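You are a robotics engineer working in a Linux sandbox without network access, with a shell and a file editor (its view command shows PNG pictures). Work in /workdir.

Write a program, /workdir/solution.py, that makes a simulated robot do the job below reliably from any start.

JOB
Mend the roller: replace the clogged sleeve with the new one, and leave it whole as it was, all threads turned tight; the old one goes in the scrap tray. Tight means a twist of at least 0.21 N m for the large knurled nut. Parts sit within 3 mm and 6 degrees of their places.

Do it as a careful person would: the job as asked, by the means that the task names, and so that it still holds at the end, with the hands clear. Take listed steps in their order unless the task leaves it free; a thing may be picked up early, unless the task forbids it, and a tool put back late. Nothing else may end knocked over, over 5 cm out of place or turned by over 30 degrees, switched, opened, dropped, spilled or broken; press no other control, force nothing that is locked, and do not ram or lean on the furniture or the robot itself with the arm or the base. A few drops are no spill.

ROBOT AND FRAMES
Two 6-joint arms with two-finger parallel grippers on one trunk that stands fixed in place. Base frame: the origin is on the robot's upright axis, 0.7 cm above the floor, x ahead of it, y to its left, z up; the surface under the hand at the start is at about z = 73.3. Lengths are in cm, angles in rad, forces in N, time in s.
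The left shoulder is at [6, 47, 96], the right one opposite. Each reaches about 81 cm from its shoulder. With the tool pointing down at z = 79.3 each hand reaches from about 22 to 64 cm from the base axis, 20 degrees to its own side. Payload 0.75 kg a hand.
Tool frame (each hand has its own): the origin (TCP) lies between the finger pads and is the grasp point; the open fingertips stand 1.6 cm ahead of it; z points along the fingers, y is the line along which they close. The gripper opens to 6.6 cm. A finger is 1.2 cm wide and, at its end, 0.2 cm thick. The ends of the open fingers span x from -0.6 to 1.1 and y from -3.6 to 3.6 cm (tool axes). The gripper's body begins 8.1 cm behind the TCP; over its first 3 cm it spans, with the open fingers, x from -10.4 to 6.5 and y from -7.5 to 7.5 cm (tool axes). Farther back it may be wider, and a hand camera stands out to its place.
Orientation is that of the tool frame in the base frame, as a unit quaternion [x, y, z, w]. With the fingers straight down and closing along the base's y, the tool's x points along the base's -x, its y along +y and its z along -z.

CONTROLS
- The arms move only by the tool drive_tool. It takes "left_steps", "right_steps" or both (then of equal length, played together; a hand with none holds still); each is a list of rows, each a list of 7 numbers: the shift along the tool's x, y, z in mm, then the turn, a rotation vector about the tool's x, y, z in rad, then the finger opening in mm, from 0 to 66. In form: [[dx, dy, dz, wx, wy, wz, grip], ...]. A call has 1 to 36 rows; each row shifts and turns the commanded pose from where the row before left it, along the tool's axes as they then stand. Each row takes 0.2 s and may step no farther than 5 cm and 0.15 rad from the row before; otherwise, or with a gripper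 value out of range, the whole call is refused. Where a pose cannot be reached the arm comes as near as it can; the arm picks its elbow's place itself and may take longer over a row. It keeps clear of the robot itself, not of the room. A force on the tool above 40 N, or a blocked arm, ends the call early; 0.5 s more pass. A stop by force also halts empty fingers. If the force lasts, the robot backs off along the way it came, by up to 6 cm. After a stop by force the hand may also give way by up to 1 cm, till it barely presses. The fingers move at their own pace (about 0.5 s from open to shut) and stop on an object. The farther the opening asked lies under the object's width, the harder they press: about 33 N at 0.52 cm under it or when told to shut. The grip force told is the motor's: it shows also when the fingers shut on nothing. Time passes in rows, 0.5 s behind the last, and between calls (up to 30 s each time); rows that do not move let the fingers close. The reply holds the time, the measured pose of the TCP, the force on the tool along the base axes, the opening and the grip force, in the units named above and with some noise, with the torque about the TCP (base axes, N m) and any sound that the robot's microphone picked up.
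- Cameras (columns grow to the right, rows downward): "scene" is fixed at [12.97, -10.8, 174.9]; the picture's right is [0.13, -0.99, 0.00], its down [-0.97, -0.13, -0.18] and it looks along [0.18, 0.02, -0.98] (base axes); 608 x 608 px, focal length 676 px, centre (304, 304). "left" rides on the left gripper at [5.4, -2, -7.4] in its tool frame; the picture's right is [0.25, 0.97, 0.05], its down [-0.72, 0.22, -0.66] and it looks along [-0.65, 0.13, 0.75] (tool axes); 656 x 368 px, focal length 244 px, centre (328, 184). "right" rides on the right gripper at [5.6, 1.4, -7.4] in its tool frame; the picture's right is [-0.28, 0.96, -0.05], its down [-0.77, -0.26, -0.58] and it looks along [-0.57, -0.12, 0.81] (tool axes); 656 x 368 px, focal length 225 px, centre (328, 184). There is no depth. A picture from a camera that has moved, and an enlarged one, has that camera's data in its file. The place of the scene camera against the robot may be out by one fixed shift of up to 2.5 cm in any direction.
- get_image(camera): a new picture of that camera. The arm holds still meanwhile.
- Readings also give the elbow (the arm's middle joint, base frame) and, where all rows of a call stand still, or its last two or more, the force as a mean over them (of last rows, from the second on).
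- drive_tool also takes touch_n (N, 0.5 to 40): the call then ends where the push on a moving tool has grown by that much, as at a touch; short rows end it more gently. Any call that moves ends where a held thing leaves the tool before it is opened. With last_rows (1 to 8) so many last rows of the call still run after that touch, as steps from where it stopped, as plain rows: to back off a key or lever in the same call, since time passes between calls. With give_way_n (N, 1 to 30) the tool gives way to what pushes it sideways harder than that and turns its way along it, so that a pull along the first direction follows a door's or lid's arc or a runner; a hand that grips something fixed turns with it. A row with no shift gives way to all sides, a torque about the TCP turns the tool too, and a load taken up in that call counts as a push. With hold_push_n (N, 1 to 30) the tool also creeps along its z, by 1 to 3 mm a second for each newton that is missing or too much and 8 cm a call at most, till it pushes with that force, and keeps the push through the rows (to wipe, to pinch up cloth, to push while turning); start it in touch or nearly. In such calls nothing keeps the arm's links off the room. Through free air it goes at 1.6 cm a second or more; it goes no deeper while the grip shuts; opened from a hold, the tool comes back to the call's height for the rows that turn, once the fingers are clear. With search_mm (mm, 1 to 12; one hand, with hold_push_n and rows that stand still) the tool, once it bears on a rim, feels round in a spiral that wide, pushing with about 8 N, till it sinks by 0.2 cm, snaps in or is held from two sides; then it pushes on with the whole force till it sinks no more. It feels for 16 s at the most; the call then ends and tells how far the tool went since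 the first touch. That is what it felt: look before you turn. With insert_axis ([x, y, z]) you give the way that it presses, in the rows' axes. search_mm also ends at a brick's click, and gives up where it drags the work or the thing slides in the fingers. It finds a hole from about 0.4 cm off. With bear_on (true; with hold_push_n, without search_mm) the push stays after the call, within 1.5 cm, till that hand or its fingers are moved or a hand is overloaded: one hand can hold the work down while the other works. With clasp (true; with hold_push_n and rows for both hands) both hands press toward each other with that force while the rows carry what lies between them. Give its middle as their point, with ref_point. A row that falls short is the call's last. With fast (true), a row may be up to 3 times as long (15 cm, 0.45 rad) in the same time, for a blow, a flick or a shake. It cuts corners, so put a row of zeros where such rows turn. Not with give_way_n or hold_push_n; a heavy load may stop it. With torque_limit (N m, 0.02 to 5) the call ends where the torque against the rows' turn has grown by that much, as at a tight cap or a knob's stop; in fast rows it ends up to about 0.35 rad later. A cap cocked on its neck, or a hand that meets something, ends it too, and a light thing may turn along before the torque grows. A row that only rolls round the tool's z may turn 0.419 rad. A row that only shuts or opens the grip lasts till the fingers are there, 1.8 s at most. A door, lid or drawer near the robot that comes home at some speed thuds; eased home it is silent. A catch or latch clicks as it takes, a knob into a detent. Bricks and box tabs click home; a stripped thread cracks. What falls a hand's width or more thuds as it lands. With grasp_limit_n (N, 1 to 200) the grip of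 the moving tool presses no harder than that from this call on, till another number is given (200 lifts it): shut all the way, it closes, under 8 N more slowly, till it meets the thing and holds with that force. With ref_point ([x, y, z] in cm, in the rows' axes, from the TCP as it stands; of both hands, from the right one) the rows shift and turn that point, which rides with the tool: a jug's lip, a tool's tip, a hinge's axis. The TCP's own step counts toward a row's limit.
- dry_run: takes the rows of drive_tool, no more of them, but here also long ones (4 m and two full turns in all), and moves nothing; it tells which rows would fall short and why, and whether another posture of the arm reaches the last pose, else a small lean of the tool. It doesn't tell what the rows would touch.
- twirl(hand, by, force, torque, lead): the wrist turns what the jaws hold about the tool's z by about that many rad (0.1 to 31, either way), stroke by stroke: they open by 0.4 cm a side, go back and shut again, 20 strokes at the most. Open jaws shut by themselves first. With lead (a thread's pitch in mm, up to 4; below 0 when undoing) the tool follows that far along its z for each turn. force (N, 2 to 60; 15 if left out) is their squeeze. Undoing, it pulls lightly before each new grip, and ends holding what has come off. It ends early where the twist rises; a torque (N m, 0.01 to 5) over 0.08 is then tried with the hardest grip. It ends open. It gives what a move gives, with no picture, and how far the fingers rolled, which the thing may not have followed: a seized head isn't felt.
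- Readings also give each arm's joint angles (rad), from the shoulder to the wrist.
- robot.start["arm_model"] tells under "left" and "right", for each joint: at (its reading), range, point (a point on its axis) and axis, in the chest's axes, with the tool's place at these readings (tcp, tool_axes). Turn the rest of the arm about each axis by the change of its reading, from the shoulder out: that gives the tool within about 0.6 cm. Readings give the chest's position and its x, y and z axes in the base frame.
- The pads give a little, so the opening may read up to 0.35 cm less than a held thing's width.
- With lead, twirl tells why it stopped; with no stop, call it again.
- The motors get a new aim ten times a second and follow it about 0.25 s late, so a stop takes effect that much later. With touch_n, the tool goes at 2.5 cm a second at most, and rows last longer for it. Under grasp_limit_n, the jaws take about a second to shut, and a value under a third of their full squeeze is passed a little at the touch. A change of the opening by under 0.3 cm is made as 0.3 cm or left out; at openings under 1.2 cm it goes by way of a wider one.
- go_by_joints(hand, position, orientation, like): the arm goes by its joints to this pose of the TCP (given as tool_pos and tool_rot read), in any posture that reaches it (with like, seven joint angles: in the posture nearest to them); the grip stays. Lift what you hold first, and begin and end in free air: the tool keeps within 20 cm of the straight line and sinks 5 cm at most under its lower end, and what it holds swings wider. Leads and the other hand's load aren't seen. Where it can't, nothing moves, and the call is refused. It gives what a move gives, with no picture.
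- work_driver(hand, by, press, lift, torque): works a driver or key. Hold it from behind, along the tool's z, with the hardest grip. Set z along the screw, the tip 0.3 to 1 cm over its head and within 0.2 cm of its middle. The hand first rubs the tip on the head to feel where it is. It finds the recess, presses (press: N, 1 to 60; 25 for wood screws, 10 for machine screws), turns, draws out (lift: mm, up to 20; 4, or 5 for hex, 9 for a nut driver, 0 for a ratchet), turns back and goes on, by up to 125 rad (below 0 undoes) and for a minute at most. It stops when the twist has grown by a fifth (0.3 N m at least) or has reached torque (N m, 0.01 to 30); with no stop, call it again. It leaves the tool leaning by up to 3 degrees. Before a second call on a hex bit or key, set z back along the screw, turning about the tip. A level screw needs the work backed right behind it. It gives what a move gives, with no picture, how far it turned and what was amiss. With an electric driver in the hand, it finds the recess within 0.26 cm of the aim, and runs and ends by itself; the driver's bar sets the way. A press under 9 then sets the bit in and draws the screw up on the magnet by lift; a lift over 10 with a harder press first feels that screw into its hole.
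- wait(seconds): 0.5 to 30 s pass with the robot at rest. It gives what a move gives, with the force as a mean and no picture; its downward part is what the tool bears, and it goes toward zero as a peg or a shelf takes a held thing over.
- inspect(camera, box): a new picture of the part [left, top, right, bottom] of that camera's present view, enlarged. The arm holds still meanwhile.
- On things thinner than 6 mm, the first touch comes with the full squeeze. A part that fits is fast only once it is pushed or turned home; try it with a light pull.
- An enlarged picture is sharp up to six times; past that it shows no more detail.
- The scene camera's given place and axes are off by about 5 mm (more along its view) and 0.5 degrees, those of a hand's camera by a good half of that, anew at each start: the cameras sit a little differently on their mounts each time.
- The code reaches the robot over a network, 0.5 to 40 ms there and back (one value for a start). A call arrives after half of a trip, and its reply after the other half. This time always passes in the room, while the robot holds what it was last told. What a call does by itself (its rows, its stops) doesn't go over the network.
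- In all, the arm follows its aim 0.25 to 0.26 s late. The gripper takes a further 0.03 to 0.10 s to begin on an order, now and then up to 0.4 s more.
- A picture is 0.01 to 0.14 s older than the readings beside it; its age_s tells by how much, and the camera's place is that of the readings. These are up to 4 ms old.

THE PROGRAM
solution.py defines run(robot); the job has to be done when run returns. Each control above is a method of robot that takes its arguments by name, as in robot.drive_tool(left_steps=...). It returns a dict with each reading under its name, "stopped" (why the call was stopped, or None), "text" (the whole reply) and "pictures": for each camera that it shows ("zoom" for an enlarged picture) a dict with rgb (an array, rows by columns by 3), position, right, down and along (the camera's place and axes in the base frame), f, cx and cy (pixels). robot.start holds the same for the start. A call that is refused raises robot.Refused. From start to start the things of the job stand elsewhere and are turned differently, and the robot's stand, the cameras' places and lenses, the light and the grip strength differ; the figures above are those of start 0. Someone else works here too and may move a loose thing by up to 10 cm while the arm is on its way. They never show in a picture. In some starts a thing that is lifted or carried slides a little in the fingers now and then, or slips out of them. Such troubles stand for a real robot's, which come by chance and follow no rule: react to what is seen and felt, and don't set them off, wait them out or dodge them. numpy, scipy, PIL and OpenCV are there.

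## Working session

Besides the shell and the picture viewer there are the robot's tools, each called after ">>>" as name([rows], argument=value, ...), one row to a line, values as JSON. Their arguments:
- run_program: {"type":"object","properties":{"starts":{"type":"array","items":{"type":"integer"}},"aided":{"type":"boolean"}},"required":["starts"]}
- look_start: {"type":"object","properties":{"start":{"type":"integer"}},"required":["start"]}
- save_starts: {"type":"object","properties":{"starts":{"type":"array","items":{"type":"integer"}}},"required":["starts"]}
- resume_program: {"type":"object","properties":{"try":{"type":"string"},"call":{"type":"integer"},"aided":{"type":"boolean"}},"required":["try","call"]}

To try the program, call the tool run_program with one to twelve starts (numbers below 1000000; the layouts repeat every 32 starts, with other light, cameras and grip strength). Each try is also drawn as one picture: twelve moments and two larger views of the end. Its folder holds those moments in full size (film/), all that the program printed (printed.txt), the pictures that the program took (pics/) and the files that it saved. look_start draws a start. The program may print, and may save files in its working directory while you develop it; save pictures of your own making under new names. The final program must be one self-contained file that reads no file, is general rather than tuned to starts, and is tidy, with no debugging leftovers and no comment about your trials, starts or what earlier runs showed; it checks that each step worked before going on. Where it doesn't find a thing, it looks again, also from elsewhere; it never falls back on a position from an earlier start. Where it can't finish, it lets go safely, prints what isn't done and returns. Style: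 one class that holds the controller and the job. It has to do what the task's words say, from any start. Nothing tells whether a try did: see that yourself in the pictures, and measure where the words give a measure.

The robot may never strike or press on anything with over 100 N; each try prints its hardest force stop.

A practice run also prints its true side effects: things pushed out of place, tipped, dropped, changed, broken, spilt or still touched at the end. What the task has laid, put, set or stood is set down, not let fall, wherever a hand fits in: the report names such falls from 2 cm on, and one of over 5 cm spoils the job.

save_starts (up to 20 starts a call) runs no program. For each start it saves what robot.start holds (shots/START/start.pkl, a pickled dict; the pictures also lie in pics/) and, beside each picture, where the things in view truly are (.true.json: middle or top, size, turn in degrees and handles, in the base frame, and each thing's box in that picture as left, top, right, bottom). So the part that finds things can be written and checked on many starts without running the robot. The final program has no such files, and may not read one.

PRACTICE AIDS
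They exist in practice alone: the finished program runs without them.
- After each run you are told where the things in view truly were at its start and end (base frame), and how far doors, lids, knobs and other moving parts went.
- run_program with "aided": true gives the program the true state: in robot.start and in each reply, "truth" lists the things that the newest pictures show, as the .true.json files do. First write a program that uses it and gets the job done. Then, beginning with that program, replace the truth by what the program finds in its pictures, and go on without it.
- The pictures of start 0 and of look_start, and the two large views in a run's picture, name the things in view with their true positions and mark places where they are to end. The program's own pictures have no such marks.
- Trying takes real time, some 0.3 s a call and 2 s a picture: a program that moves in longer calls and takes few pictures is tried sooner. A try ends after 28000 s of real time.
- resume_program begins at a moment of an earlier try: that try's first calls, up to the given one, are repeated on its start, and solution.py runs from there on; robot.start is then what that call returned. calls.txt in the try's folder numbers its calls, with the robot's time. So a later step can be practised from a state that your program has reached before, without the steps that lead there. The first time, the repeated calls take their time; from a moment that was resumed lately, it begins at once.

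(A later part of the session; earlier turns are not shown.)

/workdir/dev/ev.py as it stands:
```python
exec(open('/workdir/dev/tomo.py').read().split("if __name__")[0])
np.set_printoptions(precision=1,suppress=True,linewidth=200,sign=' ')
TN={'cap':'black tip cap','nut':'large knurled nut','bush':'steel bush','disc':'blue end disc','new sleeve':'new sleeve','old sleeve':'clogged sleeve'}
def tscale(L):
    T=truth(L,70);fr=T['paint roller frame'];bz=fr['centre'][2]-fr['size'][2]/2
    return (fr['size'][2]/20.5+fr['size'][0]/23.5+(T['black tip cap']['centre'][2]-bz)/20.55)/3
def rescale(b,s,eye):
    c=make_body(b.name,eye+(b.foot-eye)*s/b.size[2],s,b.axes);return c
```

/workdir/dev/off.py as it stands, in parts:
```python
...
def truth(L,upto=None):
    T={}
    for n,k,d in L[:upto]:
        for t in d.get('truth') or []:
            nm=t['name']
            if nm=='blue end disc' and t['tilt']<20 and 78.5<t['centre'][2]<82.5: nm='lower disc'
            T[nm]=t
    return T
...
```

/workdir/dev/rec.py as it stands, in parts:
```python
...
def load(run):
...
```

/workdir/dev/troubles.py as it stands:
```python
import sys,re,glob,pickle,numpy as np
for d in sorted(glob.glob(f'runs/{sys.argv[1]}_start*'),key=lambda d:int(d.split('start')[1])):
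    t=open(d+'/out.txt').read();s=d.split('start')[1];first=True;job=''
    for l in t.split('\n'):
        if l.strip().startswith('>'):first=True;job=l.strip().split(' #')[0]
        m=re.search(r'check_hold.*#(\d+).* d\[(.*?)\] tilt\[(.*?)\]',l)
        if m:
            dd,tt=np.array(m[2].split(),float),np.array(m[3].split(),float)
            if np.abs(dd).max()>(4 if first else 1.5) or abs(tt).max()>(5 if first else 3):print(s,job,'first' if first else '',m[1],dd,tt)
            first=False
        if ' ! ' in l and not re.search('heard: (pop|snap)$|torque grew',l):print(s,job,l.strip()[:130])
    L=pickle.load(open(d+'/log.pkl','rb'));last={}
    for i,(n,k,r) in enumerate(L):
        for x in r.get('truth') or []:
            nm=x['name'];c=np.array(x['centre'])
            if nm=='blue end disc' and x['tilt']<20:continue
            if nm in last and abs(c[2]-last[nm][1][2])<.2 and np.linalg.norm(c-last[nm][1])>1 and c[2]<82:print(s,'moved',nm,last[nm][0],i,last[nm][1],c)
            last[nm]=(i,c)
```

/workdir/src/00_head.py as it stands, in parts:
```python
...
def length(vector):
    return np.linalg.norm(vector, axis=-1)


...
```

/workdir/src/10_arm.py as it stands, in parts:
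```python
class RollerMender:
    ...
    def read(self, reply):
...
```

```bash
cd /workdir && sed -i "s/for x in r.get('truth') or \[\]:/for x in [x for x in r.get('truth') or [] if 'centre' in x]:/" dev/troubles.py; python dev/troubles.py 026 | awk '{k=$1 $2 $3 $7 $8; if(c[k]++<2)print}' | grep -v twist_home| head -50
```

```text
0 >take_off disc  346 [1.1 0.1 5.1] [-0.   4.4 -0.1]
2 >put_on new sleeve  502 [-0.1  0.   7.2] [-0.  -2.8 -0.1]
2 >put_on new sleeve  557 [0.5 0.1 5.4] [-0.1 -1.6 -0. ]
3 moved new sleeve 398 399 [49.3 -3.4 80.4] [47.3 -7.3 80.4]
4 >measure_roller  ! 63 106.8 right hand out of reach, approached as far as the arm can: row 19 (row 19: joint 6 at its end (1 is at the shoulder); s
4 >screw_on  ! 821 1094.4 stopped in row 36 (right hand): the held thing left the tool; the commanded pose is now the measured one
5 >measure_roller  ! 63 107.3 left hand out of reach, approached as far as the arm can: row 20 (row 20: joint 6 at its end (1 is at the shoulder); sh
5 >put_on new sleeve  475 [-0.1  0.   3.8] [-0.  -1.6  0.1]
5 >screw_on  ! 946 1259.1 stopped in row 15 (left hand): the held thing left the tool; the commanded pose is now the measured one
6 >measure_roller  ! 60 100.4 left hand out of reach, approached as far as the arm can: row 4 (row 4: joint 6 at its end (1 is at the shoulder); shor
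6 >take_off bush  321 [-0.2  0.1  3.1] [ 0.   0.1 -0. ]
7 >scrap   414 [-8.3  0.2  2.5] [-0.1 -7.8 -0. ]
7 >screw_on  ! 1162 1343.0 stopped in row 15 (right hand): the held thing left the tool; the commanded pose is now the measured one
9 >measure_roller  ! 60 98.9 right hand out of reach, approached as far as the arm can: row 5 (row 5: joint 6 at its end (1 is at the shoulder); shor
9 >scrap   403 [-8.5  0.3  2.7] [-0.1 -8.4 -0.1]
9 moved blue end disc 530 531 [ 39.9 -27.6  76.2] [ 42.3 -30.6  76.2]
9 moved blue end disc 531 532 [ 42.3 -30.6  76.2] [ 44.3 -33.   76.2]
11 >scrap   416 [ 1.6 -0.  -0.8] [-0.  -0.4 -0.1]
11 >put_on new sleeve first 452 [ 1.5 -0.4 -4.3] [-0.1  3.9 -0.1]
11 >put_on disc  779 [1.  0.  1.7] [-0.1  2.7 -0.1]
```

```bash
cd /workdir && cat > dev/e3.py <<'E'
exec(open('/workdir/dev/ev.py').read())
for d in sorted(glob.glob(f'runs/{sys.argv[1]}_start*')):
    L=pickle.load(open(d+'/log.pkl','rb'));fits,S=pickle.load(open(d+'/fits.pkl','rb'));prev=None
    for i in sorted(S):
        ld=S[i]['load']
        if not ld:prev=None;continue
        a=L[i][1]['camera'];r=L[i-1][2];T=truth(L,i+1)[TN[ld]];R=Rotation.from_quat(r[a+'_tool_rot']).as_matrix();h=(np.array(T['centre'])-r[a+'_tool_pos'])@R
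        if prev and (length(h-prev[1])>.28 or abs(T['tilt']-prev[2])>3):print(d[9:],ld,prev[0],i,'t',r['t'],'slide',10*(h-prev[1]),'down in tool',-R[2],'tilt',prev[2],T['tilt'],'w',[L[k][2].get(a+'_gripper_width') for k in range(prev[0]-1,i)][:8])
        prev=i,h,T['tilt']
E
python dev/e3.py 026;python dev/e3.py 025
```

```text
start0 cap 97 103 t 144.5 slide [-2.4 -2.9  2.2] down in tool [ 0.1 -0.   1. ] tilt 0 1 w [1.62, None, 1.62, 1.62, 1.62, 1.62, 1.62]
start0 bush 294 299 t 409.5 slide [-2.   6.  -1.3] down in tool [ 0.  0.  1.] tilt 1 2 w [1.94, None, 1.94, 1.94, 1.94, 1.94]
start0 disc 342 347 t 456.1 slide [-10.6   8.2   5.1] down in tool [ 0.  0.  1.] tilt 179 177 w [4.0, None, 4.0, 4.0, 4.0, 4.0]
start0 old sleeve 399 405 t 512.8 slide [12.1 -8.3 -0.9] down in tool [ 0.4 -0.   0.9] tilt 1 3 w [5.0, None, 5.0, 5.0, 5.0, 5.0, 5.0]
start0 new sleeve 434 441 t 551.5 slide [-3.5  8.3 -1.4] down in tool [ 0.3 -0.   0.9] tilt 1 1 w [4.97, None, 4.97, 4.97, 4.97, 4.97, 4.97, 4.97]
start0 disc 527 532 t 636.2 slide [11.  -9.1 -0.3] down in tool [ 0.  0.  1.] tilt 180 179 w [4.0, None, 4.0, 4.0, 4.0, 4.0]
start0 bush 599 604 t 704.5 slide [-3.5 -9.   0.8] down in tool [ 0.1 -0.   1. ] tilt 0 1 w [1.91, None, 1.91, 1.87, 1.87, 1.87]
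start1 old sleeve 399 405 t 512.2 slide [-0.4  4.3 -1.3] down in tool [ 0.8  0.   0.6] tilt 1 3 w [5.18, None, 5.18, 5.18, 5.18, 5.18, 5.18]
start10 nut 253 258 t 395.2 slide [ 5.2  2.6 -0.2] down in tool [ 0.2 -0.   1. ] tilt 1 2 w [3.04, None, 3.04, 3.04, 3.04, 3.04]
start10 new sleeve 461 466 t 604.4 slide [ 2.4 -4.7 -2.7] down in tool [ 0.9 -0.   0.5] tilt 2 1 w [5.54, None, 5.54, 5.54, 5.54, 5.54]
start10 disc 571 576 t 712.5 slide [-5.7 -3.  -0.2] down in tool [ 0.5 -0.   0.9] tilt 179 179 w [4.55, None, 4.55, 4.55, 4.55, 4.55]
start10 nut 735 740 t 869.6 slide [-5.3 -2.9  0.2] down in tool [ 0.1  0.   1. ] tilt 0 1 w [3.04, None, 3.04, 3.04, 3.04, 3.04]
start11 cap 95 101 t 144.3 slide [-5.6 -6.4 -0.3] down in tool [ 0.  0.  1.] tilt 1 1 w [1.69, None, 1.69, 1.69, 1.69, 1.69, 1.69]
start11 bush 291 297 t 412.9 slide [ 9.   5.   0.4] down in tool [ 0.1 -0.   1. ] tilt 0 2 w [2.2, None, 2.2, 2.2, 2.2, 2.2, 2.2]
start11 disc 343 349 t 463.1 slide [-7.7 -7.2 -0.3] down in tool [ 0.  0.  1.] tilt 179 179 w [4.47, None, 4.47, 4.47, 4.47, 4.47, 4.47]
start11 old sleeve 411 417 t 531.3 slide [14.4 11.1 -9.1] down in tool [ 0.5 -0.   0.9] tilt 3 1 w [5.48, None, 5.48, 5.39, 5.39, 5.39, 5.39]
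start11 new sleeve 453 459 t 575.4 slide [-10.8   6.4  -9.7] down in tool [ 0.6 -0.1  0.8] tilt 1 5 w [5.39, None, 5.39, 5.39, 5.39, 5.39, 5.39]
start11 disc 726 731 t 828.3 slide [ 2.1 -4.2 -0.6] down in tool [ 0.2 -0.1  1. ] tilt 180 179 w [4.36, None, 4.36, 4.36, 4.36, 4.36]
start2 cap 94 99 t 142.2 slide [-1.4 -1.8 -1.6] down in tool [ 0.2  0.   1. ] tilt 0 1 w [1.56, None, 1.56, 1.56, 1.56, 1.56]
start2 disc 390 396 t 549.4 slide [-1.  -4.3  0.4] down in tool [ 0.2 -0.   1. ] tilt 180 178 w [4.17, None, 4.17, 4.17, 4.17, 4.17, 4.17]
start2 old sleeve 461 467 t 622.8 slide [  9.6 -12.3   4.2] down in tool [ 0.5 -0.   0.9] tilt 1 2 w [5.03, None, 5.03, 5.03, 5.03, 5.03, 5.03]
start2 new sleeve 498 503 t 660.2 slide [-0.4  0.3  8.6] down in tool [ 0.4 -0.   0.9] tilt 1 2 w [5.03, None, 5.03, 5.03, 5.03, 5.03]
start2 new sleeve 506 558 t 711.9 slide [ 1.   0.2  4.9] down in tool [ 0.4 -0.   0.9] tilt 1 1 w [5.03, None, 5.03, 5.03, 5.03, 5.03, 5.03, 5.03]
start3 old sleeve 423 430 t 559.9 slide [-2.   2.  -0.2] down in tool [ 0.5 -0.1  0.9] tilt 1 1 w [5.45, None, 5.45, 5.45, 5.45, 5.45, 5.45, 5.45]
start4 cap 98 103 t 145.9 slide [-3.6 -2.5 -0.9] down in tool [ 0.1 -0.1  1. ] tilt 1 1 w [1.6, None, 1.6, 1.6, 1.6, 1.6]
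start4 bush 325 330 t 472.4 slide [-2.9 -2.7 -0.6] down in tool [ 0.  -0.1  1. ] tilt 0 1 w [2.0, None, 2.0, 2.0, 2.0, 2.0]
start4 old sleeve 421 427 t 569.1 slide [ 1.  11.3 -4.9] down in tool [ 0.3  0.1  0.9] tilt 0 2 w [5.04, None, 5.04, 5.04, 5.04, 5.04, 5.04]
start4 new sleeve 460 465 t 610.0 slide [-2.1 -7.3 -3.6] down in tool [ 0.4 -0.1  0.9] tilt 0 0 w [4.96, None, 4.96, 4.96, 4.96, 4.96]
start4 disc 554 559 t 698.2 slide [-5.1 -0.8  1.1] down in tool [-0.  -0.1  1. ] tilt 180 180 w [4.0, None, 4.0, 4.0, 4.0, 4.0]
start4 nut 682 687 t 813.3 slide [-0.9 -4.3 -1.6] down in tool [ 0.1 -0.1  1. ] tilt 1 2 w [2.8, None, 2.8, 2.8, 2.8, 2.8]
start5 cap 99 104 t 147.3 slide [-3.   1.7  0.1] down in tool [ 0. -0.  1.] tilt 1 2 w [1.73, None, 1.73, 1.73, 1.73, 1.73]
start5 nut 279 285 t 448.1 slide [-0.3  4.2  0.6] down in tool [ 0. -0.  1.] tilt 0 1 w [2.95, None, 2.95, 2.95, 2.95, 2.95, 2.95]
start5 bush 330 336 t 500.7 slide [-5.9  2.3 -0.2] down in tool [ 0.  0.  1.] tilt 1 1 w [2.12, None, 2.12, 2.12, 2.12, 2.12, 2.12]
start5 disc 378 384 t 551.0 slide [-0.9  4.4 -1.2] down in tool [ 0. -0.  1.] tilt 180 179 w [4.36, None, 4.36, 4.36, 4.36, 4.36, 4.36]
start5 old sleeve 429 435 t 603.1 slide [-2.8 -4.3  0.7] down in tool [ 0.5  0.   0.9] tilt 0 1 w [5.26, None, 5.26, 5.26, 5.26, 5.26, 5.26]
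start5 new sleeve 471 476 t 644.3 slide [ 2.   3.4  2.9] down in tool [ 0.5  0.   0.9] tilt 0 2 w [5.22, None, 5.22, 5.22, 5.22, 5.22]
start5 disc 578 583 t 747.5 slide [-1.8 -3.   0.6] down in tool [-0.  0.  1.] tilt 178 180 w [4.36, None, 4.36, 4.36, 4.36, 4.36]
start5 bush 664 669 t 829.6 slide [-2.3 -2.5 -0.4] down in tool [ 0.  0.  1.] tilt 0 0 w [2.12, None, 2.12, 2.12, 2.12, 2.12]
start5 nut 800 805 t 956.8 slide [-0.6 -3.1 -0. ] down in tool [-0.  0.  1.] tilt 1 1 w [2.92, None, 2.92, 2.92, 2.92, 2.92]
start6 cap 90 95 t 141.5 slide [ 6.   4.4 -0.6] down in tool [ 0.  -0.1  1. ] tilt 0 2 w [1.7, None, 1.7, 1.7, 1.7, 1.7]
start6 nut 268 273 t 421.5 slide [ 0.5  3.1 -1.5] down in tool [ 0.  -0.1  1. ] tilt 1 2 w [2.92, None, 2.92, 2.92, 2.92, 2.92]
start6 bush 317 322 t 470.3 slide [-5.4  4.8  2. ] down in tool [-0.   0.1  1. ] tilt 0 1 w [2.01, None, 2.01, 1.97, 1.97, 1.97]
start7 cap 95 100 t 141.7 slide [ 2.5 -0.4 -1.5] down in tool [ 0.2 -0.   1. ] tilt 0 2 w [1.66, None, 1.66, 1.66, 1.66, 1.66]
start7 bush 304 309 t 432.7 slide [ 4.1 -3.7  0.4] down in tool [ 0.2  0.   1. ] tilt 0 0 w [2.04, None, 2.04, 2.04, 2.04, 2.04]
start7 disc 351 356 t 478.4 slide [ 2.5 -0.3 -2. ] down in tool [ 0.2 -0.   1. ] tilt 180 179 w [4.28, None, 4.28, 4.28, 4.28, 4.28]
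start7 old sleeve 408 415 t 537.1 slide [ 3.1 -2.8  1.7] down in tool [ 0.4  0.   0.9] tilt 1 7 w [5.28, None, 5.24, 5.24, 5.24, 5.24, 5.24, 5.24]
start7 new sleeve 451 457 t 579.0 slide [-1.6  0.9  2.7] down in tool [ 0.4 -0.   0.9] tilt 1 1 w [5.14, None, 5.14, 5.14, 5.14, 5.14, 5.14]
start7 bush 886 891 t 976.8 slide [-4.6  4.  -0.3] down in tool [ 0.2 -0.   1. ] tilt 0 1 w [2.0, None, 2.0, 2.0, 2.0, 2.0]
start8 nut 261 267 t 381.9 slide [ 2.8 -2.7 -2. ] down in tool [ 0.1 -0.   1. ] tilt 0 2 w [2.87, None, 2.87, 2.87, 2.87, 2.87, 2.87]
start8 bush 317 322 t 435.4 slide [ 3.7 -0.3 -0.7] down in tool [ 0.1 -0.1  1. ] tilt 0 0 w [2.06, None, 2.06, 2.06, 2.06, 2.06]
start8 old sleeve 422 428 t 538.2 slide [ 0.6 -2.7 -0.6] down in tool [ 0.5  0.1  0.9] tilt 1 0 w [5.34, None, 5.34, 5.34, 5.34, 5.34, 5.34]
start9 cap 91 96 t 139.1 slide [ 0.3 -4.7 -0. ] down in tool [-0.  -0.1  1. ] tilt 0 1 w [1.58, None, 1.58, 1.58, 1.58, 1.58]
start9 old sleeve 398 404 t 528.6 slide [-5.4 11.3 -2.5] down in tool [ 0.3  0.   0.9] tilt 1 5 w [4.95, None, 4.93, 4.93, 4.93, 4.93, 4.93]
start9 new sleeve 438 443 t 567.5 slide [ 0.8 -2.9 -0.6] down in tool [ 0.4 -0.   0.9] tilt 1 1 w [4.9, None, 4.9, 4.9, 4.9, 4.9]
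start15 disc 342 348 t 464.6 slide [ 7.9 -0.8 -1.2] down in tool [ 0.3 -0.   0.9] tilt 178 174 w [4.37, None, 4.33, 4.33, 4.33, 4.33, 4.33]
start15 old sleeve 397 402 t 518.4 slide [ 9.8 -2.8 -1.9] down in tool [ 0.5  0.   0.9] tilt 1 1 w [5.43, None, 5.36, 5.36, 5.36, 5.36]
start15 new sleeve 430 435 t 555.1 slide [-6.1  5.1 -1.9] down in tool [ 0.5 -0.   0.9] tilt 0 1 w [5.47, None, 5.47, 5.47, 5.47, 5.47]
start15 disc 506 511 t 626.7 slide [-7.4  1.4  1.2] down in tool [ 0.3 -0.   1. ] tilt 180 179 w [4.45, None, 4.45, 4.45, 4.45, 4.45]
start4 cap 112 117 t 161.6 slide [-0.5 -4.2  0.5] down in tool [ 0.1  0.1  1. ] tilt 0 3 w [1.6, None, 1.6, 1.6, 1.6, 1.6]
```

```bash
cd /workdir && python - <<'E'
import pickle,numpy as np
L=pickle.load(open('runs/025_start15/log.pkl','rb'))
print(' '.join('%d:%.2f/%.0f'%(i,L[i][2]['right_tool_pos'][2],L[i][2]['right_wrist_force'][2]) for i in range(871,892)))
E
for s in 0 1 2 3 4 5 6 7 8 9 10 11; do grep -B1 " 35 =" runs/026_start$s/out.txt | tr '\n' ' ' | sed 's/  */ /g' | cut -c1-110; echo; done | grep . | sed 's/.*heard//' ; python - <<'E'
import pickle,numpy as np,re
for s in range(12):
    L=pickle.load(open(f'/workdir/runs/026_start{s}/log.pkl','rb'));i=[k for k,x in enumerate(L) if 'heard: pop' in x[2]['text']][0];a='left' if 'left_steps' in L[i][1] else 'right'
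    T=[(k,x['centre']) for k,l in enumerate(L[:400]) for x in l[2].get('truth') or [] if x['name']=='clogged sleeve']
    un=[c for k,c in T if k<i][-1],[c for k,c in T if k>i][0],[c for k,c in T if k<290][-1]
    print(s,' '.join('%.1f/%.0f'%(10*(L[k][2][a+'_tool_pos'][2]-L[i-6][2][a+'_tool_pos'][2]),L[k][2][a+'_wrist_force'][2]) for k in range(i-4,i+1)),un)
E
```

```text
871:99.45/5 872:98.90/0 873:98.47/4 874:98.20/4 875:98.15/4 876:98.13/3 877:98.13/10 878:98.12/6 879:98.11/13 880:98.10/15 881:98.02/13 882:98.02/14 883:98.02/14 884:98.01/16 885:98.01/28 886:98.00/27 887:97.70/31 888:97.70/22 889:97.52/29 890:97.52/-3 891:97.54/1
: pop press right [38.28 -2.59 96.55] 35 =-1.92 #81+12 e[ 4.5 4.2 19.2] F[ 7. 9. -1.] w1.62 
: pop press left [46.8 6.64 97.12] 35 =-0.45 #81+6 e[ 1.7 -2. 4.5] F[-12. 11. -4.] w1.67 
: pop press left [40.1 1.9 97.47] 35 =-1.81 #82+9 e[ 4.1 -6.7 18.1] F[ 4. -6. -2.] w1.56 
: pop press left [40.86 3.1 98.94] 35 =-0.96 #80+7 e[ 3. -3.7 9.6] F[-0. 0. -5.] w1.72 
: pop press right [ 40.17 -10.18 97.35] 35 =-2.43 #80+14 e[ 3.8 1.5 24.3] F[ 0. -2. -5.] w1.6
: pop press left [40.12 12.71 97.95] 35 =-2.09 #81+13 e[ 2. -3. 20.9] F[ 0. -1. -4.] w1.73 
: pop press left [35.89 4.39 97.95] 35 =-0.26 #81+5 e[ 0.8 -1.3 2.6] F[ 1. -3. -4.] w1.70 
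: pop press right [41.68 -1.6 97.08] 35 =-0.10 #83+10 e[1.1 1.5 1. ] F[7. 9. 4.] w1.66 
: pop press left [37.5 1.15 98.54] 35 =0.07 #83+6 e[-1.3 0.3 -0.7] F[-8. 11. -5.] w1.68 
: pop press right [40.53 -9.48 97.12] 35 =0.10 #82+5 e[-0.1 -1.2 -1. ] F[-7. -9. -2.] w1.58 
: pop press left [47.23 10.58 99.4 ] 35 =-0.16 #83+6 e[ 0. -0.2 1.6] F[-14. 12. -5.] w1.75 
: pop press left [36.23 1.16 98.71] 35 =-0.77 #84+9 e[ 2.6 -3. 7.7] F[ 0. 1. -4.] w1.69 
0 -0.4/-6 -0.4/-12 -0.4/-11 0.0/-18 33.1/-1 ([37.2, -2.4, 84.0], [37.2, -2.5, 83.9], [36.9, -2.5, 83.9])
1 -0.1/-2 0.0/-10 0.4/-17 0.7/-18 7.3/-6 ([46.5, 7.0, 84.5], [46.5, 7.0, 84.5], [46.6, 6.9, 84.5])
2 0.5/-16 0.5/-19 0.8/-16 1.2/-23 35.9/-2 ([40.0, 1.8, 84.8], [40.0, 1.8, 84.7], [40.0, 1.7, 84.7])
3 0.1/-15 0.1/-13 0.1/-12 0.7/-21 24.8/-5 ([40.6, 3.9, 85.6], [40.6, 3.9, 85.6], [40.6, 3.9, 85.6])
4 0.9/-18 1.2/-23 2.4/-23 2.8/-23 40.2/-5 ([40.3, -9.7, 85.3], [40.3, -9.8, 85.1], [39.4, -10.1, 85.1])
5 0.5/-23 1.0/-18 1.0/-20 1.1/-24 35.2/-4 ([40.5, 13.0, 85.0], [40.5, 13.0, 84.8], [39.9, 12.9, 84.8])
6 0.0/-5 0.1/-1 0.3/-11 0.7/-17 17.3/-4 ([36.3, 3.9, 85.0], [36.3, 3.9, 85.0], [36.4, 3.7, 85.0])
7 -2.9/2 -2.9/3 -2.9/1 -2.9/-6 1.4/-4 ([41.8, -2.3, 84.2], [41.8, -2.4, 84.2], [41.8, -2.3, 84.2])
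8 -0.1/-0 0.1/-4 0.2/-4 0.2/-9 5.0/-5 ([37.2, 1.4, 85.7], [37.2, 1.4, 85.7], [37.2, 1.3, 85.7])
9 -7.1/0 -7.1/-1 -7.0/-7 -6.9/-12 1.1/-5 ([41.1, -9.1, 84.7], [41.0, -9.2, 84.7], [40.7, -9.3, 84.7])
10 0.0/0 0.0/-2 0.0/-4 0.0/-10 7.8/-4 ([46.7, 11.0, 85.9], [46.7, 11.0, 85.9], [46.7, 11.0, 85.9])
11 -0.1/-3 -0.1/-1 0.0/-6 0.0/-5 24.2/-4 ([35.7, 1.0, 85.1], [35.8, 1.0, 85.1], [35.7, 1.0, 85.1])
```

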